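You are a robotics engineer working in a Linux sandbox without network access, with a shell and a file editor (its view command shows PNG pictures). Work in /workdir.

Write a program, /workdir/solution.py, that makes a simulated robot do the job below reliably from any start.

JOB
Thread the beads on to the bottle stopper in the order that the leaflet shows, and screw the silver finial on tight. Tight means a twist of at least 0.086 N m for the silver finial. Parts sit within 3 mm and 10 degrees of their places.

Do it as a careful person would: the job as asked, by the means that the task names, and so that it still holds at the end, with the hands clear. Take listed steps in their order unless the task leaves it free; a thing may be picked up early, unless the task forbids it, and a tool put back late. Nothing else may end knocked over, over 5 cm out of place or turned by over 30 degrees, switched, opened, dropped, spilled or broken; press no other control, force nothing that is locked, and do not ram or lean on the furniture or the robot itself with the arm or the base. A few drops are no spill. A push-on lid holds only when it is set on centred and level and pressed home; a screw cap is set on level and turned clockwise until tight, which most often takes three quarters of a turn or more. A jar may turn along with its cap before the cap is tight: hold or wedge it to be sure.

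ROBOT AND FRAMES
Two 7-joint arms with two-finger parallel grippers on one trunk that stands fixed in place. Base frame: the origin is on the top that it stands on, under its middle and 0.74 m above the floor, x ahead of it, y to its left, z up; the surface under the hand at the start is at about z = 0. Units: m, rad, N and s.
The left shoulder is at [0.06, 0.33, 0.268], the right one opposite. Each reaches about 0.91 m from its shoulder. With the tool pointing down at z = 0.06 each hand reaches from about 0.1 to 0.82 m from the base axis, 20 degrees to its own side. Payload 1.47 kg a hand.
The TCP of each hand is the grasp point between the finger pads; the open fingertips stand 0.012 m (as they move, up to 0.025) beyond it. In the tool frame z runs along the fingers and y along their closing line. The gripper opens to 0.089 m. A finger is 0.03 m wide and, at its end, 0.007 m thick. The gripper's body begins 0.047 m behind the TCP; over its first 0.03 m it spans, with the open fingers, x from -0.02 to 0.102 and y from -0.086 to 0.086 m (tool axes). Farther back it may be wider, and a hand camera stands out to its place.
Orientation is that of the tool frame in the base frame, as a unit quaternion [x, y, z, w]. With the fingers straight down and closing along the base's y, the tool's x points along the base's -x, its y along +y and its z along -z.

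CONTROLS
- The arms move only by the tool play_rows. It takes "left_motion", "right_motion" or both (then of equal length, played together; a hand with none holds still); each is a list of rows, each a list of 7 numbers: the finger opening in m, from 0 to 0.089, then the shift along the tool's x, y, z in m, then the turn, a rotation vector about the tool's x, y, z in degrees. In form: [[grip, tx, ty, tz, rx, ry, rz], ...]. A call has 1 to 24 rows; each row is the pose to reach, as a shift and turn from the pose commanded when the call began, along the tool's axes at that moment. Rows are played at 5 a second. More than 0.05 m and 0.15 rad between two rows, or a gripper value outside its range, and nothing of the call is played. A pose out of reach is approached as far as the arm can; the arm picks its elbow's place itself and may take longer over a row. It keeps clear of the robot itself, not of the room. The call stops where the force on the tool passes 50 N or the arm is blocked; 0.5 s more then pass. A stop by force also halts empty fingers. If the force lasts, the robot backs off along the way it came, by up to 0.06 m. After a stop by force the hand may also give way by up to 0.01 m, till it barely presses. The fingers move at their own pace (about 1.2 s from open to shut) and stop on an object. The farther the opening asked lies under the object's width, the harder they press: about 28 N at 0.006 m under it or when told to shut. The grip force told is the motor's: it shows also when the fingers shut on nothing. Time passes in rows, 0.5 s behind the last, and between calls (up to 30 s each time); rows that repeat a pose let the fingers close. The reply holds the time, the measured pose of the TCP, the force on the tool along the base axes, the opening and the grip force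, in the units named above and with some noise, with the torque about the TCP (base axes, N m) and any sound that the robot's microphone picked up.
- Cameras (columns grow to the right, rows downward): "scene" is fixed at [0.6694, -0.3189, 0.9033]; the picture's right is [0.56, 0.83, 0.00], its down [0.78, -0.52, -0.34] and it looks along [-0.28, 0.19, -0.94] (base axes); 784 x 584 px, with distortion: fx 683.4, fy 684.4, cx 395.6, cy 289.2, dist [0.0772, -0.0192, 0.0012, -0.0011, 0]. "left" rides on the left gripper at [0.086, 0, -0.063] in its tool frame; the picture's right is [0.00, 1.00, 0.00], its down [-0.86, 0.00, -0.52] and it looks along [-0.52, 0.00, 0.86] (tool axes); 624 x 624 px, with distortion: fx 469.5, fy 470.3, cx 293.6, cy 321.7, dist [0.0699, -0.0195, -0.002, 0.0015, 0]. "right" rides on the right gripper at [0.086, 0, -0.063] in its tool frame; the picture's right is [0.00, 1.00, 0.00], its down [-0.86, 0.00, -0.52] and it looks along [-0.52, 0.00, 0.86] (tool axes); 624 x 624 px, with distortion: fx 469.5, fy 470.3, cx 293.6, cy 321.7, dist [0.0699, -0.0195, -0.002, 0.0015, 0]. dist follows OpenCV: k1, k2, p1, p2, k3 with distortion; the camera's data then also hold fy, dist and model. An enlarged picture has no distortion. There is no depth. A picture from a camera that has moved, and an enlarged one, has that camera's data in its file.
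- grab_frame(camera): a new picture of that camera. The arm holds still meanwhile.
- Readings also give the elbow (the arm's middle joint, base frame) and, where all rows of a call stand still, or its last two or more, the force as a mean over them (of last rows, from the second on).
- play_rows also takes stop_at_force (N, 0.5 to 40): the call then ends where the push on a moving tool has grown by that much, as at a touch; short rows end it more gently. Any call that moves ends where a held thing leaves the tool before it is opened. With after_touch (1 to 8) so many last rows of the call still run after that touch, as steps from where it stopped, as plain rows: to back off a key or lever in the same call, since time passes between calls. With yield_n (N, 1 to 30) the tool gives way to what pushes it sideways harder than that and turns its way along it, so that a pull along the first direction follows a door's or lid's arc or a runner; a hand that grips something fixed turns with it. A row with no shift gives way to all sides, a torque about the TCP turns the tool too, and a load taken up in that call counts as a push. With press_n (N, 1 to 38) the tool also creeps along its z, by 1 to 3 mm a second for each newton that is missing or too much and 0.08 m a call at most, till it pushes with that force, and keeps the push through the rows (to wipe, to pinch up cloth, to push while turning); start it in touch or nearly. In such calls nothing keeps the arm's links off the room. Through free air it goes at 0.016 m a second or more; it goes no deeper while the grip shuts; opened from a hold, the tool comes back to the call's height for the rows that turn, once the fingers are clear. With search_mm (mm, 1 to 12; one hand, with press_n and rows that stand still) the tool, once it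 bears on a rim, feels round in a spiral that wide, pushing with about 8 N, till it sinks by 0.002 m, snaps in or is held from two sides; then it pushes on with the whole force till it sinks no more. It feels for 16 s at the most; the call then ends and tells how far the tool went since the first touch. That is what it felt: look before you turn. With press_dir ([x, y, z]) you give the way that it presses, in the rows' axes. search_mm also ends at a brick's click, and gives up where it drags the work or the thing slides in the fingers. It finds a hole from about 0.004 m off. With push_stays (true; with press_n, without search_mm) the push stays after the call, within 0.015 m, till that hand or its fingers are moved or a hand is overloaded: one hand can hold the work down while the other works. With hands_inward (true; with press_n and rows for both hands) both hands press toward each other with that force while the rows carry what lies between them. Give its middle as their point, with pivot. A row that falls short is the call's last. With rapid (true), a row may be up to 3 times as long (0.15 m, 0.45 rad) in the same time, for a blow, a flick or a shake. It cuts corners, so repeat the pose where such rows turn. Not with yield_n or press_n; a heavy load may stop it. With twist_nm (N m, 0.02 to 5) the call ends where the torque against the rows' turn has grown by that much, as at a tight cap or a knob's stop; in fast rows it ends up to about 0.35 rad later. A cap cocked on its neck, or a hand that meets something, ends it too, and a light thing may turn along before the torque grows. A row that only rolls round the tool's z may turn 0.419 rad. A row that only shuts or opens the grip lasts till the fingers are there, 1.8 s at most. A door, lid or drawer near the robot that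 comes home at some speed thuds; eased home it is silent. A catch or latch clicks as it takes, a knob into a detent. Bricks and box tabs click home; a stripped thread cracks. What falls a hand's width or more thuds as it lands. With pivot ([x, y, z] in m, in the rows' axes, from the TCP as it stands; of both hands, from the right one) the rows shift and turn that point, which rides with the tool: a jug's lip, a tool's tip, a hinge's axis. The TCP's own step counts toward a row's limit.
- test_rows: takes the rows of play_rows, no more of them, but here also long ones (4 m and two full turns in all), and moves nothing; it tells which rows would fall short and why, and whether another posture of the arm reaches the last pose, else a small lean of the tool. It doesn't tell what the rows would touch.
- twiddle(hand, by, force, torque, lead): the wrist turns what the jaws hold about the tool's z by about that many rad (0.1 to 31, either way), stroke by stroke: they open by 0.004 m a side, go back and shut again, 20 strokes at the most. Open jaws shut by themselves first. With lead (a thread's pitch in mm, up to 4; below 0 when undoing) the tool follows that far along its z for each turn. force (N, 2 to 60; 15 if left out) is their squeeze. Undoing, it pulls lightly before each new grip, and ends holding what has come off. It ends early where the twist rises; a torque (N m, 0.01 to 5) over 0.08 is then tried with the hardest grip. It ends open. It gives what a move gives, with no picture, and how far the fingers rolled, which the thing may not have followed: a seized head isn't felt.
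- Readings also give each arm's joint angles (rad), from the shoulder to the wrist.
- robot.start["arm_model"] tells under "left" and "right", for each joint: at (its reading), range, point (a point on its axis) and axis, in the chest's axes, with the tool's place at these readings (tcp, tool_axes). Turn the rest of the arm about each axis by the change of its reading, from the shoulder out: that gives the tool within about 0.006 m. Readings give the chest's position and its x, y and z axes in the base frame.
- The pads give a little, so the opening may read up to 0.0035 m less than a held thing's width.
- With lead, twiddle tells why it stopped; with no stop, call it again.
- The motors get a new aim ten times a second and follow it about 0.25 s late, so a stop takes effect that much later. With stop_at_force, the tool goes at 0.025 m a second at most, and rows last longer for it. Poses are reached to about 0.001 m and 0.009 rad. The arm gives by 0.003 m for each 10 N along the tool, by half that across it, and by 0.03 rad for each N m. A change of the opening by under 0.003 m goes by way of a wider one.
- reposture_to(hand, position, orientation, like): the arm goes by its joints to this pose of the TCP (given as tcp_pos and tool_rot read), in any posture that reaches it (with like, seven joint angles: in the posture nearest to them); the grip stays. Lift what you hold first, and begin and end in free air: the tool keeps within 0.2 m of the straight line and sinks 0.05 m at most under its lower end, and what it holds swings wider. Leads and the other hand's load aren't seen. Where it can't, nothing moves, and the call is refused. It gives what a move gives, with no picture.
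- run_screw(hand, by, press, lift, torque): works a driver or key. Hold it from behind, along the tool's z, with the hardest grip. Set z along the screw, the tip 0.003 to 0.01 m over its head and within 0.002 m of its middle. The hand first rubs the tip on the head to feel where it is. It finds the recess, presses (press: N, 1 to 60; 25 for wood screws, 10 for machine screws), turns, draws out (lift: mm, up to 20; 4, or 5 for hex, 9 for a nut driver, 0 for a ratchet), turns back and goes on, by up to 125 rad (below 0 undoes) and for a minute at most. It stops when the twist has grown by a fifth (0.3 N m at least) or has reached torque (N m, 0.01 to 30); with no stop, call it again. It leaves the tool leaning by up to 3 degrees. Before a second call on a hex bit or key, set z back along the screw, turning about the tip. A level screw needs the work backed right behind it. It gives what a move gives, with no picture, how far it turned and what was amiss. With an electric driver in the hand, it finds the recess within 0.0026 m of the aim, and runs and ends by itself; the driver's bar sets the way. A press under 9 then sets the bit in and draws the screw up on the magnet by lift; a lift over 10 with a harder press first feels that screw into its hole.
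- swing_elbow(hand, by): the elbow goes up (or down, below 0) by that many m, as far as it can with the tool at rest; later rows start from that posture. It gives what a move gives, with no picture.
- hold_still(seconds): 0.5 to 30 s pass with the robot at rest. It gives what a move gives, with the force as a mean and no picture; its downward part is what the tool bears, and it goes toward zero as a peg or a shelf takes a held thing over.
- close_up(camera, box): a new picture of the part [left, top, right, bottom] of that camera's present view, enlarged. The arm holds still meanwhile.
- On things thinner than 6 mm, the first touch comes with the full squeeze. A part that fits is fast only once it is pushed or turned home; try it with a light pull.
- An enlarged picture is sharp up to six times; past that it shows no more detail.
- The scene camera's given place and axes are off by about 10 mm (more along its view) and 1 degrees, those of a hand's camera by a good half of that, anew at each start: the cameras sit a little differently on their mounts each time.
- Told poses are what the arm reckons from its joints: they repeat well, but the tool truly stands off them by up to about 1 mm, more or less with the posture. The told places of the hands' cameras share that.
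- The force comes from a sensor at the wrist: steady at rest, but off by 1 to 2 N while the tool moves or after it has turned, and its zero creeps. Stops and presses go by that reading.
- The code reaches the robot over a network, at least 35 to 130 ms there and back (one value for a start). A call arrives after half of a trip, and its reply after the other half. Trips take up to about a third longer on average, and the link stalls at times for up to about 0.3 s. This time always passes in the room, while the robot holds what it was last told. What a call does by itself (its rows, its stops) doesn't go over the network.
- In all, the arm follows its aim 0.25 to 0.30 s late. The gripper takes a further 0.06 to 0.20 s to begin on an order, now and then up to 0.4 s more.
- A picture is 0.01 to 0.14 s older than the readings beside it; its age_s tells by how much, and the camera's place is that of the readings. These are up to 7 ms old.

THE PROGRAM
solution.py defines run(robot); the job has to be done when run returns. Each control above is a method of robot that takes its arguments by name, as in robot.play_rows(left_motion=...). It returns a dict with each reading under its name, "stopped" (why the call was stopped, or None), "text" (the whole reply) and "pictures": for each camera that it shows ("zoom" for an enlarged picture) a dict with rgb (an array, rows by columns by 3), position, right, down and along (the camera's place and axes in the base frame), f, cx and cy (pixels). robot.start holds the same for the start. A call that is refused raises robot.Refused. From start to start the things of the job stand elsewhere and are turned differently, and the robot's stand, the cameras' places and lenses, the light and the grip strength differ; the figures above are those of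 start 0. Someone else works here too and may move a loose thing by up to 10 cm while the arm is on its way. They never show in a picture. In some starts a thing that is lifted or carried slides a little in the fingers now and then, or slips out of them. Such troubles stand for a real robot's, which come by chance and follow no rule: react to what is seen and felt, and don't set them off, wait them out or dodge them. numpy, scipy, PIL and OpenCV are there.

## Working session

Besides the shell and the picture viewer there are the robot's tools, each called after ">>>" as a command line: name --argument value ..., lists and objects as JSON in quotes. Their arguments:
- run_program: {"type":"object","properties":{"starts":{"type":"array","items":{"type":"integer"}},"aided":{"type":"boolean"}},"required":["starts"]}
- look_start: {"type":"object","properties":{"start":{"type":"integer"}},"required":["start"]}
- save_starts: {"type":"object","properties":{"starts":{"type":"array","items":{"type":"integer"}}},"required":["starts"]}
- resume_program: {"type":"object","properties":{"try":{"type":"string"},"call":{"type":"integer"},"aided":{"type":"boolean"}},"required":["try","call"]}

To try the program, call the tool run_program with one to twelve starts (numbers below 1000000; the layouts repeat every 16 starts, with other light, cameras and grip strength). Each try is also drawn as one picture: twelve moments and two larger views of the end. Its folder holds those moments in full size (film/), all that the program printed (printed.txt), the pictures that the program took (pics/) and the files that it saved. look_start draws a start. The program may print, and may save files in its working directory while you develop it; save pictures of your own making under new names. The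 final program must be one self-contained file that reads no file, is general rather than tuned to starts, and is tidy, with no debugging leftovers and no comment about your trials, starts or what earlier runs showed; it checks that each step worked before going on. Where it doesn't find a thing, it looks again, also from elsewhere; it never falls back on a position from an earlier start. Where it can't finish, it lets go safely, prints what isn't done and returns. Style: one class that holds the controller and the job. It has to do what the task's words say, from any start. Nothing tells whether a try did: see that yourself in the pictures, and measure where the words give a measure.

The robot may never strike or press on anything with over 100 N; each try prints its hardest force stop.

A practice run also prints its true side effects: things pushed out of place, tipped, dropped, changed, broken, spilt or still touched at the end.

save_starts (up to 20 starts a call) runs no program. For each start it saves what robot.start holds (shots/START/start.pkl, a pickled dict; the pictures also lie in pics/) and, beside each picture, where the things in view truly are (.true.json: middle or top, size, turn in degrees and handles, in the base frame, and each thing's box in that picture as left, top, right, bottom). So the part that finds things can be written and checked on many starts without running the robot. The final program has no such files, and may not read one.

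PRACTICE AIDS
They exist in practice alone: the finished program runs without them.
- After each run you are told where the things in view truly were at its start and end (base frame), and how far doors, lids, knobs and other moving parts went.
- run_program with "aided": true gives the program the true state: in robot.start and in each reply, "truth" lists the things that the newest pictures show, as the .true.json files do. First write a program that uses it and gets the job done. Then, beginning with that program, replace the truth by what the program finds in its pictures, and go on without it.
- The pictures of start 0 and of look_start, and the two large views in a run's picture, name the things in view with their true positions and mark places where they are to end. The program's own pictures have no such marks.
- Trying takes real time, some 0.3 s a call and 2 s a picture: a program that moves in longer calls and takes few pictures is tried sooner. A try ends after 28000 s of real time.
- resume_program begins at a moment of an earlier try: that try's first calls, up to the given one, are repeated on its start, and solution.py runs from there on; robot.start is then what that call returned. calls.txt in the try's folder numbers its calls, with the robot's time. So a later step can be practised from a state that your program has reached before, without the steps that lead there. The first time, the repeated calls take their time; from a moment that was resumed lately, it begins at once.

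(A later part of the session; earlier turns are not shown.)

```bash
cd /workdir && ls && wc -l src/*.py && cat dev/mk.sh && cat src/f_job.py
```

```text
dev
pics
runs
shots
solution.py
src
src_old
start0
   64 src/a_head.py
   67 src/b_shapes.py
  185 src/c_vision.py
  119 src/d_survey.py
  134 src/e_arm.py
  630 src/f_job.py
 1199 total
#!/bin/bash
cd /workdir; cat src/*.py > dev/sol.py
if [ "$1" = dev ]; then cat dev/sol.py dev/hooks.py > solution.py; fi
if [ "$1" = final ]; then cp dev/sol.py solution.py; fi


# ---------------------------------------------------------------- controller and job

# Looks at the stopper that tell a camera's mount error: yaw, pitch, the place in the picture, extra height.
CALIBRATION_LOOKS = [(180, 0, (0, -0.1), 0.08), (180, 0, (0, -0.05), 0), (260, 0, (-0.25, -0.3), 0),
                     (200, 0, (0.28, -0.2), 0), (120, 22, (0, 0.05), 0), (90, 0, (-0.25, -0.1), 0),
                     (30, 0, (0.25, -0.3), 0)]
GOOD_FIT = 0.42
LAST_LOOK = 0.045  # how far over a grasp the hand looks at the part once more
STEEP = 12  # degrees of lean from which a hand over the rod no longer sees the holder well
SIDESTEPS = 1.5 * MM * np.array([(0, 0), (0, 0), (1, 0), (-1, 0), (0, 1), (0, -1)])  # aims at the rod's tip
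ATTEMPTS = 12
TIGHT, AIMED_TWIST = 0.086, 0.14  # N m


class StopperBuilder:
    """Drives both arms and does the job."""

    def __init__(self, robot):
        self.robot, self.state = robot, robot.start
        self.arms = [make_arm(robot.start, name) for name in ('left', 'right')]
        self.board, self.leaflet = np.array([0.43, 0.0, 0.0]), np.array([0.26, 0.0, 0.0])
        self.spots, self.failed_grasps = [], []
        self.stack_top = SHOULDER_TOP
        self.stopper_held = False
        self.to_do = ['read the leaflet', 'thread the beads', 'screw the finial on']

    # ------------------------------------------------------------ the job

    def work(self):
        try:
            if not any(self.attempt(self.survey, count) for count in range(3)):
                raise RuntimeError('the kit was not found')
            order = self.read_leaflet()
            self.to_do = [f'thread the {kind}' for kind in order] + ['screw the finial on tight']
            for kind in order:
                self.add(kind)
                self.stack_top += KINDS[kind].height
                self.to_do.pop(0)
            self.fit_finial()
            self.to_do.pop(0)
        except RuntimeError as trouble:
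            print(f'Stopped: {trouble}.')
        self.withdraw()
        print('Not done: ' + ', '.join(self.to_do) + '.' if self.to_do else 'Done.')

    def attempt(self, step, *arguments):
        """What the step returns, or None if it runs into trouble."""
        try:
            return step(*arguments)
        except RuntimeError as trouble:
            print(f'Trouble in "{step.__name__}": {trouble}.')
            return None

    def add(self, kind):
        """Gets a part on to the rod, wherever it goes meanwhile."""
        for count in range(ATTEMPTS):
            self.attempt(self.fetch, kind)
            self.attempt(self.free_hand)
            if self.attempt(self.see_on_stack, kind):
                return
            self.attempt(self.survey, count)
            if self.attempt(self.see_on_stack, kind):
                return
        raise RuntimeError(f'the {kind} did not get on to the stopper')

    def fetch(self, kind):
        self.pick(kind, self.find(kind))
        self.thread()

    def fit_finial(self):
        self.add(CAP)
        for count in range(4):
            twist = self.attempt(self.screw, count > 0) or 0.0
            self.withdraw()
            finial = self.attempt(self.see_on_stack, CAP)
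            if not finial:
                self.attempt(self.survey, count)
                self.add(CAP)
            elif twist > 1.15 * TIGHT and finial.centre[2] - FINIAL.height / 2 < self.stack_top + 0.002:
                print(f'The finial bears a twist of {twist:.2f} N m.')
                return
        raise RuntimeError('the finial did not come tight')

    def withdraw(self):
        """Leaves both hands empty and clear of the work."""
        for self.arm in (self.arm, self.other_arm()):
            self.attempt(self.free_hand)
            self.attempt(self.park)
        self.stopper_held = False

    # ------------------------------------------------------------ finding things

    def rod(self, height=0.0):
        return to_base(self.board, np.array([[*HOLDER, height]]))[0]

    def room(self, without=None):
        """What the hands must keep off, without the part at the given place."""
        x, y, _ = self.rod()
        columns = [(x, y, 0.0345, HOLDER_TOP), (x, y, 0.0137, self.stack_top), (x, y, 0.003, ROD_TOP)]
        columns += [(x, y, 0.004, PEG_TOP) for x, y, _ in to_base(self.board, np.c_[PEGS, PEGS[:, 0]])]
        columns += [(*spot.centre[:2], 0.015, 0.035) for spot in self.spots
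                    if spot.strength > 0.3 and (without is None or np.linalg.norm((spot.centre - without)[:2]) > 0.015)]
        return Record(board=self.board, leaflet=self.leaflet, columns=columns)

    def hidden(self, eye, points):
        return hidden_by(eye, points, self.leaflet, self.rod(), self.stack_top)

    def hidden_share(self, eye, centre):
        return self.hidden(eye, centre + grid((0.011, 0.011), (0.011, 0.011), (0, 1))).mean()

    def forget(self, place, reach=0.015):
        self.spots = [spot for spot in self.spots if np.linalg.norm((spot.centre - place)[:2]) > reach]

    def overview(self, count):
        """Two wide views of this arm's side of the table, from other places at each count."""
        y = self.arm.side * (0.17, 0.06, 0.3)[count % 3]
        looks = [((0.38, y, 0.38), tool(0, 15)), ((0.46, y, 0.39), tool(180, 20))]
        return [self.picture() for position, axes in looks if self.travel(np.array(position), axes)]

    def survey(self, count):
        """Finds the board, the leaflet and the loose parts with both hand cameras; returns the parts' spots."""
        shots = []
        for arm in (self.arm, self.other_arm()):
            self.use(arm)
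            shots.insert(0, (arm, self.overview(count)))
        views = [view for _, own in shots for view in own]
        self.board, contrast = locate(views, board_rim, -1, np.array([0.43, 0.0, self.board[2]]), (0.16, 0.28, 1.57))
        if contrast < 0.015:
            raise RuntimeError('the bead board is not to be seen')
        for arm, own in shots:
            if arm.cast is None:
                self.use(arm)
                self.calibrate()
                arm.cast = board_colour([remount(view, arm.mount_error) for view in own], self.board)
            for view in own:
                view.cast = arm.cast
        self.board = locate(views, board_rim, -1, self.board, (0.02, 0.02, 0.1))[0]
        self.leaflet = locate(views, leaflet_rim, 1, self.leaflet, (0.12, 0.2, 0.5))[0]
        self.find_stand(tool(self.arm.side * 135))
        self.spots = spot_parts(views, self.hidden)
        return self.spots

    def calibrate(self):
        """Learns how the hand's camera sits on its mount by looking at the holder from all round."""
        sightings, holder = [], np.r_[self.board[:2], HOLDER_TOP]
        for yaw, pitch, place, extra in CALIBRATION_LOOKS:
            if self.look_at(holder, tool(self.arm.side * yaw, pitch), place, extra):
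                reach = 0.02 if sightings else 0.05
                view = self.zoom(holder, 0.04 + reach)
                stand = fit_stand(view, holder, reach, depth_error=0.021)
                if stand.score > GOOD_FIT:
                    sightings.append((view, project(view, stand.centre)))
                    self.arm.mount_error, holder = solve_mount(sightings, holder)
        if len(sightings) < 5:
            raise RuntimeError('the stopper is not to be seen')
        self.set_holder(holder)

    def set_holder(self, holder):
        if from_base(self.board, holder)[0] > 0:
            self.board[2] += np.pi
        self.board[:2] += (holder - self.rod())[:2]

    def see_stand(self, reach):
        """Measures where the stopper stands now, as the board under it is loose; tells whether it was seen."""
        holder = self.rod(HOLDER_TOP)
        view = self.zoom(holder, 0.04 + reach)
        stand = fit_stand(view, holder, reach)
        if stand.score > GOOD_FIT:
            self.set_holder(on_level(view, project(view, stand.centre), HOLDER_TOP))
        return stand.score > GOOD_FIT

    def find_stand(self, axes):
        """Looks at the stand with the tool turned like this, or from other sides if it is not seen so."""
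        for axes, reach in ((axes, 0.012), (tool(self.arm.side * 200), 0.04), (tool(self.arm.side * 60), 0.04)):
            if self.look_at(self.rod(HOLDER_TOP), axes, (0, -0.1)) and (self.stopper_held or self.see_stand(reach)):
                return
        raise RuntimeError('the stopper is not to be seen')

    def read_leaflet(self):
        views = []
        for across in (0.03, -0.08, 0.12):
            target = to_base(self.leaflet, np.array([[across, STEP_ICONS[0, 1]]]) @ LEAFLET_FACE)[0]
            if self.look_at(target, tool(180, -28), (0, 0), 0.12):
                views.append(self.picture())
                order = read_steps(views, self.leaflet)
                if order and abs(SHOULDER_TOP + sum(KINDS[kind].height for kind in order) - THREAD_FOOT) < 0.004:
                    print('The leaflet shows: ' + ', '.join(order) + '.')
                    return order
        raise RuntimeError('the leaflet could not be read')

    def find(self, kind):
        """A loose part of this kind and its pose; of two alike, the one nearer to the stopper."""
        label, tried = min(list(KINDS).index(kind), PALE), []
        for _ in range(4):
            spots = [spot for spot in self.spots if spot.label == label
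                     and all(np.linalg.norm(spot.centre - place) > 0.012 for place in tried)]
            if not spots:
                break
            if label == PALE:
                spot = min(spots, key=lambda s: np.linalg.norm(s.colour - KINDS[kind].colour) - 0.3 * s.strength)
            else:
                spot = min(spots, key=lambda s: np.linalg.norm(s.centre - self.rod()) + (s.strength < 0.4))
            tried.append(spot.centre)
            part = self.inspect(kind, spot)
            if part:
                return part
        raise RuntimeError(f'the {kind} was not found')

    def inspect(self, kind, spot):
        """Looks at a spot closely from three sides; the pose of the part there, or None if it is not of this kind."""
        self.use(self.arms[int(spot.centre[1] < 0)])
        close, wide = [], []
        for yaws in ((180, 0, 165, 195), (120, 300, 135, 105), (60, 240, 45, 225)):
            for axes in (tool(self.arm.side * yaw) for yaw in yaws):
                eye = self.lookout(spot.centre, axes, (0, 0.05)) + axes @ self.arm.eye
                if self.hidden_share(eye, spot.centre) < 0.35 and self.look_at(spot.centre, axes, (0, 0.05)):
                    close.append(self.zoom(spot.centre, 0.03))
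                    wide.append(self.picture())
                    break
        if len(close) < 2:
            return None
        near = [new for new in spot_parts(wide, self.hidden) if np.linalg.norm(new.centre - spot.centre) < 0.1]
        for seen in [spot] + near:
            self.forget(seen.centre)
        self.spots += near
        offsets = grid((0.01, MM), (0.01, MM), (0.012, MM))
        parts = {rival: fit(close, KINDS[rival].shape, spot.centre, attitudes(180 if rival == CAP else 90), offsets)
                 for rival in (list(KINDS)[PALE:] if spot.label == PALE else [kind])}
        part = max(parts.values(), key=lambda pose: pose.score)
        coloured = any(new.label == spot.label and np.linalg.norm((new.centre - part.centre)[:2]) < 0.012
                       for new in near)
        return part if part is parts[kind] and part.score > GOOD_FIT and coloured else None

    def see_on_stack(self, kind):
        """The part's pose if it is seen to sit on top of the stack, else None."""
        shape, height = KINDS[kind].shape, KINDS[kind].height
        for yaws in ((135, 50), (190, 265)):
            self.find_stand(tool(self.arm.side * yaws[0]))
            place = self.rod(self.stack_top + height / 2 + (0.002 if kind == CAP else 0))
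            views = [self.zoom(place, 0.028)]
            if self.look_at(place, tool(self.arm.side * yaws[1]), (0, 0.05)):
                views.append(self.zoom(place, 0.028))
            part = fit(views, shape, place, [np.eye(3)], grid((0.002, MM), (0.002, MM), (0.004, MM)),
                       belief(place, UP, (0.002, 0.002, 0.004), 2))
            if part.score > GOOD_FIT and np.linalg.norm(part.centre - place) < 0.0045:
                return part
        return None

    # ------------------------------------------------------------ picking and threading

    def pick(self, kind, part):
        arm, grasp = self.choose_grasp(plan_grasps(self.room(without=part.centre), kind, part), part)
        self.use(arm)
        if abs(grasp.grip.lean) >= STEEP:
            self.find_stand(tool(arm.side * 135))
        self.failed_grasps.append(grasp)
        if not self.travel(overhead(grasp.position, grasp.axes), grasp.axes):
            raise RuntimeError(f'no way to the {kind}')
        self.set_fingers(grasp.width + PLAY)
        guard = {'stop_at_force': 6} if grasp.free < 0.007 else {}
        self.glide(grasp.position + LAST_LOOK * UP, grasp.axes, **guard)
        position = grasp.position + (0 if self.blind(grasp, part) else self.look_again(kind, part))
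        self.glide(position + 0.035 * UP, grasp.axes)
        self.glide(position + 0.005 * UP, grasp.axes, stop_at_force=5)
        if self.touch(position, grasp.axes) and np.linalg.norm(self.pose()[0] - position) > 0.002:
            raise RuntimeError('the fingers met something')
        self.set_fingers(grasp.width - 0.009 if grasp.grip.threadable else 0.002)
        arm.grip = grasp.grip
        self.check_grip()
        self.failed_grasps.pop()
        self.forget(part.centre)

    def blind(self, grasp, part):
        """Whether the part is hidden from the hand's camera just before this grasp."""
        return self.hidden_share(grasp.position + LAST_LOOK * UP + grasp.axes @ self.arm.eye, part.centre) > 0.35

    def look_again(self, kind, part):
        """The small level shift at which the part shows from here."""
        seen = fit([self.zoom(part.centre, 0.028)], KINDS[kind].shape, part.centre, [part.axes],
                   grid((0.004, MM), (0.004, MM), (0, 1)), belief(part.centre, part.axis, (0.003, 0.003, 0.0003), 2))
        if seen.score < 0.8 * GOOD_FIT or np.linalg.norm(seen.centre - part.centre) > 0.005:
            raise RuntimeError(f'the {kind} is no longer where it was')
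        return (seen.centre - part.centre) * [1, 1, 0]

    def choose_grasp(self, grasps, part):
        """The best of the grasps that an arm reaches, and that arm."""
< truncated lines 310-355 >
...he rod."""
        grip = self.arm.grip
        lowest = min((hand_points(0.02, 0.02) @ axes[2]).min(), axes[2] @ grip.centre - KINDS[grip.kind].height / 2)
        return np.r_[position[:2], ROD_TOP + 0.011 - lowest], axes

    def threading_yaws(self):
        """The yaws at which the arm can hold the part upright along the rod, nearest first, each with its joints."""
        axes, hand = self.arm.axes, hand_points(0.02, 0.04)
        now = np.degrees(np.arctan2(-axes[0, 1], axes[1, 1]))
        for yaw in now + np.array(sorted(range(-160, 181, 20), key=abs)) if self.arm.grip.threadable else ():
            poses = [self.upright(yaw, self.rod(height)) for height in (0.105, 0.19)]
            low, high = (posture(self.arm, self.leaflet, *pose) for pose in poses)
            if (low is not None and high is not None and abs(low - high).max() < 1.2
                    and off_leaflet(self.leaflet, poses[0][0] + hand @ poses[0][1].T) > 0.03):
                yield yaw, high

    def carry(self):
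        """Takes the held part, upright, to the height of the rod's tip beside the stand; returns the tool's yaw there."""
        room = self.room()
        for yaw, joints in self.threading_yaws():
            places = [self.rod(0.02) + side * tool(yaw)[:, 1] for side in (0.065, -0.065)]
            place = min(places, key=lambda at: np.linalg.norm(at - self.arm.position) - 5 * clearance(room, at[None]))
            ready = self.over_tip(*self.upright(yaw, place))
            if abs(joints - self.reading('joint angles')).max() < 2.2 or self.travel(overhead(*ready), ready[1]):
                self.glide(*ready, via=self.lift_toward(ready, room))
                return yaw
        raise RuntimeError('it has to be set down and taken anew')

    def lift_toward(self, goal, room):
        """The lowest pose over the present one from which the hand has a straight and free way to the goal."""
        (position, axes), hand = self.pose(), hand_points(0.0, 0.03)
        top = self.over_tip(position, axes)[0][2] + 0.012
        if position[2] > top - 0.03:
            return []
        for height in np.arange(position[2] + 0.045, top, 0.03):
            lifted = np.r_[position[:2], height], axes
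            swept = np.vstack([at + hand @ turned.T for at, turned in blend(lifted, goal, np.linspace(0.1, 0.9, 9))])
            if clearance(room, swept) > 0.015 and headroom(room, swept) > 0.03:
                return [lifted]
        return [(np.r_[position[:2], top], axes)]

    def thread(self):
        """Lowers the held part over the rod's tip and lets it go there."""
        kind = self.arm.grip.kind
        yaw = self.carry()
        if abs(self.arm.grip.lean) < STEEP and not self.see_stand(0.006):
            self.find_stand(tool(yaw))
            yaw = self.carry()
        tip, sidesteps = self.rod(ROD_TOP + KINDS[kind].height / 2), list(SIDESTEPS)
        for _ in range(12):
            if self.measure_grip() < 0.004:
                aim = tip + tool(yaw)[:, :2] @ sidesteps.pop(0)
                near = self.upright(yaw, aim + 0.003 * UP)
                self.glide(*near, via=2 * [self.over_tip(*near)])
                blocked = self.touch(*self.upright(yaw, aim - 0.009 * UP))
                position, axes = self.pose()
                if (tip - position - axes @ self.arm.grip.centre)[2] > (0.002 if kind == CAP else 0.005):
                    if not blocked:
                        self.lower_on_rod(yaw, aim)
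                    return self.let_go(2 * KINDS[kind].shape.radius + PLAY)
                self.glide(*self.over_tip(position, axes))
            if not sidesteps:
                break
            yaw = self.carry()
        raise RuntimeError('it does not go on to the rod')

    def lower_on_rod(self, yaw, tip):
        """Takes the bead down until the fingers near the stack or the rod nears the palm."""
        position, axes = self.upright(yaw, tip)
        lowest = (position + np.array([[0.015, 0, FINGERTIP], [-0.015, 0, FINGERTIP]]) @ axes.T)[:, 2].min()
        bottom = min(lowest, ROD_TOP)
        drop = min(bottom - self.stack_top - 0.003, tip[2] - ROD_TOP + 0.052)
        if drop > 0.011:
            self.touch(position - drop * UP, axes, pace=0.004)

    def free_hand(self):
        """Ends with open fingers over everything; what they still hold is set down first."""
        if self.arm.grip:
            self.call('hold_still', seconds=1.0)
        if self.holding():
            self.attempt(self.put_down)
        self.let_go(max(self.arm.opening, 0.04))

    def put_down(self):
        """Lowers the held part on to a free place, as upright as the hand can turn it."""
        grip = self.arm.grip
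        room, pitch = self.room(), np.clip(grip.lean, -30, 50)
        axes = tool(self.arm.side * (110 if pitch > 0 else 250), pitch)
        hand = (hand_points(0.02, 0.04) - grip.centre) @ axes.T
        places = np.array([0.44, self.arm.side * 0.17, 0.009]) + grid((0.06, 0.02), (0.12, 0.02), (0, 1))
        places = [place for place in places if headroom(room, place + grid((0.02, 0.02), (0.02, 0.02), (0, 1)))
                  == headroom(room, place[None])]
        place = max(places, key=lambda at: min(clearance(room, at + hand), clearance(room, at[None]) - 0.03))
        position = place - axes @ grip.centre
        if self.travel(overhead(position, axes), axes):
            self.glide(position + 0.028 * UP, axes)
            self.touch(position - 0.006 * UP, axes, pace=0.0015)

    # ------------------------------------------------------------ screwing

    def hold_stopper(self):
        """One hand takes hold of the stopper from the side, so that it cannot turn along; the other one works on."""
        for arm in self.arms[::-1]:
            self.use(arm)
            self.find_stand(tool(arm.side * 135))
            room = self.room()
            for axes in (tool(arm.side * yaw, 87) for yaw in (75, 90, 60, 105, 120)):
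                position = self.rod(0.077) - 0.015 * axes[:, 2]
                start = position - 0.07 * axes[:, 2]
                hand = hand_points(0.05, 0.05) @ axes.T
                if (min(clearance(room, at + hand) for at in (position, start)) > 0
                        and posture(arm, self.leaflet, position, axes) is not None and self.travel(overhead(start, axes), axes)):
                    self.set_fingers(0.05)
                    self.glide(start + 0.02 * UP, axes)
                    self.glide(start, axes, stop_at_force=6)
                    self.glide(position, axes, stop_at_force=6)
                    self.set_fingers(0.012)
                    if abs(self.reading('finger_gap') - 2 * STAND.radii[3]) > 0.005:
                        raise RuntimeError('the stopper is not between the fingers')
                    self.arm, self.stopper_held = self.other_arm(), True
                    return
        raise RuntimeError('no room to hold the stopper')

    def screw(self, loosen_first):
        """Runs the finial down with a light grip and tightens it with a firm one; the most twist that it bore."""
        self.hold_stopper()
        finial = self.see_on_stack(CAP)
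        if not finial:
            raise RuntimeError('the finial is not on the rod')
        axes = tool(self.arm.side * 135 + 132)
        position = np.r_[finial.centre[:2], self.stack_top + 0.0085 + FINGERTIP]
        if not self.travel(overhead(position, axes), axes):
            raise RuntimeError('no way to the finial')
        self.set_fingers(2 * FINIAL.radius + PLAY)
        self.glide(position + 0.03 * UP, axes)
        self.glide(position, axes, stop_at_force=5)
        if loosen_first:
            self.roll(264)
            self.stroke(-264, 0.016)
            self.roll(-264)
        twists, squeeze = [0.0], 0.006
        while max(twists) < AIMED_TWIST and len(twists) < 30:
            self.glide(position, axes)
            running = twists[-1] < 0.035 and len(twists) < 15
            squeeze = 0.006 if running else min(squeeze + 0.0007, 0.016)
            twists.append(self.stroke(264 if running else 24, squeeze))
        return max(twists)

    def stroke(self, degrees, squeeze):
        """Turns the finial clockwise and takes the open fingers back; the twist that it bore at the end."""
        self.set_fingers(2 * FINIAL.radius - squeeze)
        if self.reading('finger_gap') < 2 * FINIAL.radius - 0.0045:
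            raise RuntimeError('the finial is not between the fingers')
        self.roll(degrees, press_n=3)
        loaded = self.reading('moment')[2]
        self.set_fingers(2 * FINIAL.radius + PLAY)
        twist = loaded - self.reading('moment')[2]
        self.roll(-degrees)
        return twist

    # ------------------------------------------------------------ moving the working arm

    def call(self, control, **arguments):
        try:
            reply = getattr(self.robot, control)(**arguments)
        except self.robot.Refused as refusal:
            raise RuntimeError(f'{control} was refused: {refusal}') from refusal
        if 'left_tcp_pos' in reply:
            self.state = reply
            for arm in self.arms:
                arm.position = np.array(reply[arm.name + '_tcp_pos'])
                arm.axes = Rotation.from_quat(reply[arm.name + '_tool_rot']).as_matrix()
        return reply

    def reading(self, name):
        return np.array(self.state[f'{self.arm.name}_{name}'])

    def pose(self):
        return self.arm.position, self.arm.axes

    def other_arm(self):
        return self.arms[self.arm is self.arms[0]]

    def use(self, arm):
        """Makes this the working arm and has the other one wait out of its way."""
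        self.arm = self.arms[arm is self.arms[0]]
        self.park()
        self.arm = arm

    def park(self):
        if not self.arm.parked and not self.travel(np.array([0.46, self.arm.side * 0.42, 0.38]), tool(180)):
            raise RuntimeError('no way to the waiting place')
        self.arm.parked = True

    def play(self, rows, **options):
        """Plays rows of (shift, turn in degrees); the reason why they stopped early, if they did."""
        self.arm.parked = False
        motion = [[float(value) for value in (self.arm.opening, *row)] for row in rows]
        return self.call('play_rows', **{self.arm.name + '_motion': motion}, **options)['stopped']

    def set_fingers(self, opening):
        if opening != self.arm.opening:
            self.arm.opening = opening
            self.play([np.zeros(6)])

    def let_go(self, opening):
        self.arm.grip = None
        self.set_fingers(opening)
        self.rise()

    def roll(self, degrees, **options):
        count = int(np.ceil(abs(degrees) / 24))
        stopped = self.play([(0, 0, 0, 0, 0, degrees * (i + 1) / count) for i in range(count)], **options)
        if stopped:
            raise RuntimeError(f'the wrist was stopped ({stopped})')

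    def follow(self, poses, pace, **options):
        """Moves the tool straight from pose to pose, by pace a row; the reason why it stopped early, if it did."""
        path = [self.pose()]
        for position, axes in poses:
            here, now = path[-1]
            count = int(max(np.linalg.norm(position - here) / pace, np.linalg.norm(turn_of(now.T @ axes)) / 0.09)) + 1
            shares = np.arange(1, count + 1) / count
            path += blend((here, now), (position, axes), shares if options else np.sin(shares * np.pi / 2) ** 2)
        for first in range(0, len(path) - 1, 24):
            here, now = path[first]
            stopped = self.play([np.r_[(position - here) @ now, np.degrees(turn_of(now.T @ axes))]
                                 for position, axes in path[first + 1:first + 25]], **options)
            if stopped:
                return stopped
        return None

    def glide(self, position, axes, via=(), **options):
        stopped = self.follow([*via, (position, axes)], 0.005 if options else 0.03, **options)
        if stopped or np.linalg.norm(self.arm.position - position) > 0.005:
            raise RuntimeError(stopped or 'the hand did not get there')

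    def touch(self, position, axes, pace=MM):
        """Creeps toward a pose; tells whether a light touch ended that early."""
        return bool(self.follow([(position, axes)], pace, stop_at_force=4))

    def rise(self, height=0.0):
        position, axes = self.pose()
        height = max(height, travel_height(axes))
        if position[2] < height - 0.01:
            self.glide(np.r_[position[:2], height], axes)

    def travel(self, position, axes):
        """Goes over everything to a pose in free air; tells whether there was a way."""
        joints = posture(self.arm, self.leaflet, position, axes)
        if joints is None:
            return False
        self.rise(travel_height(axes))
        self.arm.parked = False
        try:
            reply = self.call('reposture_to', hand=self.arm.name, position=position.tolist(), like=joints.tolist(),
                              orientation=Rotation.from_matrix(axes).as_quat().tolist())
        except RuntimeError:
            return False
        if reply['stopped']:
            raise RuntimeError(f'the arm was stopped ({reply["stopped"]})')
        return True

    # ------------------------------------------------------------ the working arm's camera

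    def lookout(self, target, axes, place, extra=0.0):
        """The TCP's position at travel height from which the target shows at this place in the picture."""
        ray, eye = axes @ self.arm.eye_axes @ [*place, 1], axes @ self.arm.eye
        return target + ray * (travel_height(axes) + extra + eye[2] - target[2]) / ray[2] - eye

    def look_at(self, target, axes, place, extra=0.0):
        position = self.lookout(target, axes, place, extra)
        hand = position + hand_points(0.02, self.arm.opening) @ axes.T
        return clearance(self.room(), hand) > 0.025 and self.travel(position, axes)

    def picture(self):
        view = make_view(self.call('grab_frame', camera=self.arm.name)['pictures'][self.arm.name], self.arm.mount_error)
        view.cast = self.arm.cast
        return view

    def zoom(self, target, half_width):
        """An enlarged view of the target and this much around it."""
        arm, (position, axes) = self.arm, self.pose()
        camera = Record(told=(position + axes @ arm.eye, axes @ arm.eye_axes), f=arm.f, centre=arm.centre)
        remount(camera, arm.mount_error)
        half = np.clip(arm.f * half_width / ((target - camera.position) @ camera.axes[:, 2]), arm.size / 12, arm.size / 3)
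        middle = np.clip(project(camera, target), half, arm.size - half)
        reply = self.call('close_up', camera=arm.name, box=[*(middle - half).tolist(), *(middle + half).tolist()])
        view = make_view(reply['pictures']['zoom'], arm.mount_error)
        arm.axes = view.told[1] @ arm.eye_axes.T
        arm.position = view.told[0] - arm.axes @ arm.eye
        return view


def run(robot):
    StopperBuilder(robot).work()
```

```bash
cd /workdir && sed -n 305,360p src/f_job.py; cat src/a_head.py src/b_shapes.py
```

```text
    def check_grip(self):
        if not self.holding():
            raise RuntimeError(f'the {self.arm.grip.kind} is not between the fingers')

    def measure_grip(self):
        """Sees how the held part lies in the fingers; tells by how much its rim has moved since the last look."""
        self.check_grip()
        old, (position, axes) = self.arm.grip, self.pose()
        view = self.zoom(position + axes @ old.centre, 0.028)
        position, axes = self.pose()
        centre, axis = position + axes @ old.centre, axes @ old.axis
        candidates = [turn(axes @ np.radians([roll, pitch, 0])) @ between(UP, axis)
                      for pitch in range(-60, 61, 10) for roll in (-10, 0, 10)]
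        sideways = between(view.axes[:, 2], unit(centre - view.position)) @ view.axes
        part = fit([view], KINDS[old.kind].shape, centre, candidates, grid((0.003, MM / 2), (0.012, MM / 2), (0, 1)) @ sideways.T,
                   belief(centre, axis, (0.003, 0.003, 0.003), 20))
        if part.score < 0.8 * GOOD_FIT:
            raise RuntimeError('not to be made out in the fingers')
        self.arm.grip = make_grip(old.kind, (part.centre - position) @ axes, part.axis @ axes)
        return np.linalg.norm(part.centre - centre) + 0.012 * np.linalg.norm(part.axis - axis)

    def upright(self, yaw, centre):
        """The tool's pose that stands the held part upright with its middle there."""
        grip = self.arm.grip
        axes = tool(yaw, grip.lean)
        axes = between(axes @ grip.axis, UP) @ axes
        return centre - axes @ grip.centre, axes

    def over_tip(self, position, axes):
        """This pose at the height where the hand and the held part just pass over the rod."""
        grip = self.arm.grip
        lowest = min((hand_points(0.02, 0.02) @ axes[2]).min(), axes[2] @ grip.centre - KINDS[grip.kind].height / 2)
        return np.r_[position[:2], ROD_TOP + 0.011 - lowest], axes

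    def threading_yaws(self):
        """The yaws at which the arm can hold the part upright along the rod, nearest first, each with its joints."""
        axes, hand = self.arm.axes, hand_points(0.02, 0.04)
        now = np.degrees(np.arctan2(-axes[0, 1], axes[1, 1]))
        for yaw in now + np.array(sorted(range(-160, 181, 20), key=abs)) if self.arm.grip.threadable else ():
            poses = [self.upright(yaw, self.rod(height)) for height in (0.105, 0.19)]
            low, high = (posture(self.arm, self.leaflet, *pose) for pose in poses)
            if (low is not None and high is not None and abs(low - high).max() < 1.2
                    and off_leaflet(self.leaflet, poses[0][0] + hand @ poses[0][1].T) > 0.03):
                yield yaw, high

    def carry(self):
        """Takes the held part, upright, to the height of the rod's tip beside the stand; returns the tool's yaw there."""
        room = self.room()
        for yaw, joints in self.threading_yaws():
            places = [self.rod(0.02) + side * tool(yaw)[:, 1] for side in (0.065, -0.065)]
            place = min(places, key=lambda at: np.linalg.norm(at - self.arm.position) - 5 * clearance(room, at[None]))
            ready = self.over_tip(*self.upright(yaw, place))
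            if abs(joints - self.reading('joint angles')).max() < 2.2 or self.travel(overhead(*ready), ready[1]):
                self.glide(*ready, via=self.lift_toward(ready, room))
                return yaw
"""Threads beads on to a bottle stopper in the leaflet's order and screws the finial on tight."""
from types import SimpleNamespace as Record

import cv2
import numpy as np
from scipy.optimize import least_squares
from scipy.spatial.transform import Rotation

MM = 0.001
UP = np.array([0.0, 0.0, 1.0])
DOWN = np.diag([-1.0, 1.0, -1.0])


# ---------------------------------------------------------------- geometry

def unit(v):
    return v / np.maximum(np.linalg.norm(v, axis=-1, keepdims=True), 1e-12)


def turn(vector):
    return Rotation.from_rotvec(vector).as_matrix()


def turn_of(matrix):
    return Rotation.from_matrix(matrix).as_rotvec()


def about(axis, degrees):
    return turn(np.eye(3)['xyz'.index(axis)] * np.radians(degrees))


def tool(yaw, pitch=0.0):
    """Tool axes: fingers down, camera on the robot's side at yaw 0; pitch raises the camera."""
    return about('z', yaw) @ DOWN @ about('y', pitch)


def between(a, b):
    """The least turn that takes direction a to direction b."""
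    axis = np.cross(a, b)
    if np.linalg.norm(axis) < 1e-9:
        axis = np.cross(a, [0.8, 0.6, 0.0])
    return turn(unit(axis) * np.arccos(np.clip(a @ b, -1, 1)))


def angle(a, b):
    return np.degrees(np.arccos(np.clip(a @ b, -1, 1)))


def blend(start, end, shares):
    """Poses (position, axes) at these shares of the straight way from one pose to another."""
    spin = turn_of(start[1].T @ end[1])
    return [(start[0] + share * (end[0] - start[0]), start[1] @ turn(share * spin)) for share in shares]


def grid(*spans):
    """All points of a box about the origin; each span is (half width, step)."""
    ticks = [step * np.arange(-round(half / step), round(half / step) + 1) for half, step in spans]
    return np.stack(np.meshgrid(*ticks, indexing='ij'), -1).reshape(-1, len(spans))


def attitudes(max_tilt):
    """Axes of a turned part, about 10 degrees apart, leaning by up to max_tilt."""
    return [about('z', azimuth) @ about('y', tilt) for tilt in range(0, max_tilt + 1, 10)
            for azimuth in np.linspace(0, 360, max(1, round(36 * np.sin(np.radians(tilt)))), endpoint=False)]


# ---------------------------------------------------------------- shapes

def lathe(profile, sides=36, smooth=False, pace=1.5):
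    """Edge model of a turned shape from its (radius, height) profile in mm, bottom to top."""
    radius, height = np.array(profile, float).T * MM
    phase = np.arange(sides) * 2 * np.pi / sides
    corner = np.stack([np.outer(radius, np.cos(phase)), np.outer(radius, np.sin(phase)),
                       np.outer(height, np.ones(sides))], -1)
    beside = np.roll(corner, -1, axis=1)
    face = unit(np.cross(beside[1:] - corner[:-1], corner[1:] - beside[:-1]))
    last = len(profile) - 2
    edges = [(corner[k], beside[k], face[k - 1], face[k], not smooth or k in (1, last)) for k in range(1, last + 1)]
    edges += [(corner[k], corner[k + 1], np.roll(face[k], 1, axis=0), face[k], sides <= 12)
              for k in range(last + 1) if height[k + 1] != height[k]]
    rows = []
    for a, b, one, other, crease in edges:
        count = int(np.ceil(np.linalg.norm(b[0] - a[0]) / (pace * MM)))
        rows += [np.column_stack([a + (b - a) * (i + 0.5) / count, (b - a) / count, one, other, np.full(sides, crease)])
                 for i in range(count)]
    rows = np.vstack(rows)
    return Record(point=rows[:, :3], step=rows[:, 3:6], one=rows[:, 6:9], other=rows[:, 9:12], crease=rows[:, 12] > 0,
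                  radii=radius, heights=height, radius=radius.max(), height=np.ptp(height), sides=sides)


def bead(upper_half, **options):
    return lathe([(r, -z) for r, z in upper_half[::-1]] + upper_half, **options)


SPACER = bead([(10.5, 3.8), (9.7, 5.0), (3.85, 5.0), (0, 5.0)])
DRUM = bead([(13.5, 5.5), (11.5, 7.6), (3.8, 7.6), (0, 7.6)])
FACETED = bead([(13.0, 5.0), (7.5, 11.0), (3.85, 11.0), (0, 11.0)], sides=12)
PEARL = bead([(12.1 * np.cos(a), 11.75 * np.sin(a)) for a in np.linspace(0.1, 1.25, 7)] + [(0, 11.15)], smooth=True)
FINIAL = lathe([(0, -12.8), (3.4, -12.8), (8.6, -12.8), (8.6, -10.6), (12.5, -6.7), (12.5, 4.3), (10.5, 9.3),
                (5.95, 12.8), (0, 12.8)])
STAND = lathe([(34.1, -50), (34.1, -49.5), (34.1, 0), (13.35, 0), (13.35, 10.9), (0, 13)], sides=48, pace=3)


# ---------------------------------------------------------------- the kit

# A colour is (log red/green, log blue/green), less that of the board.
KINDS = {
    'gold spacer': Record(shape=SPACER, colour=(0.04, -0.65), height=10 * MM),
    'teal faceted bead': Record(shape=FACETED, colour=(-1.2, 0.3), height=22 * MM),
    'purple faceted bead': Record(shape=FACETED, colour=(0.23, 1.03), height=22 * MM),
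    'red pearl': Record(shape=PEARL, colour=(0.96, 0.3), height=21 * MM),
    'pink drum': Record(shape=DRUM, colour=(0.39, 0.53), height=15 * MM),
    'white pearl': Record(shape=PEARL, colour=(-0.15, 0.22), height=21 * MM),
    'silver finial': Record(shape=FINIAL, colour=(-0.18, 0.27), height=26 * MM),
}
CAP = 'silver finial'
BACKDROPS = [(0.0, 0.0), (-0.10, 0.08), (-0.16, 0.13), (0.07, -0.07)]  # board, table, floor, holder
PALETTE = np.array([kind.colour for kind in KINDS.values()] + BACKDROPS, np.float32)
PALE, FLOOR = list(KINDS).index('white pearl'), len(KINDS) + 2

# Heights over the table.
BOARD_TOP, PEG_TOP, HOLDER_TOP, SHOULDER_TOP, THREAD_FOOT, ROD_TOP = 0.008, 0.018, 0.058, 0.072, 0.150, 0.158
# Places in the board's frame, about its middle.
BOARD_HALF = np.array([0.10, 0.21])
HOLDER = np.array([-0.03, 0.0])
PEGS = np.array([(-0.005, -0.175), (-0.005, -0.115), (-0.005, 0.115),
                 (0.05, -0.145), (0.05, -0.085), (0.05, 0.085), (0.05, 0.145)])
# The leaflet's frame stands at the middle of its foot; its face is measured across and up the slope.
LEAFLET_HALF, LEAFLET_TOP = 0.21, 0.266
LEAFLET_FACE = np.array([[0.0, 1.0, 0.0], [-0.5, 0.0, 0.866]])
STEP_ICONS = np.array([(-0.136 + 0.0808 * (step % 5), 0.2625 - 0.1325 * (step // 5)) for step in range(1, 6)])
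```

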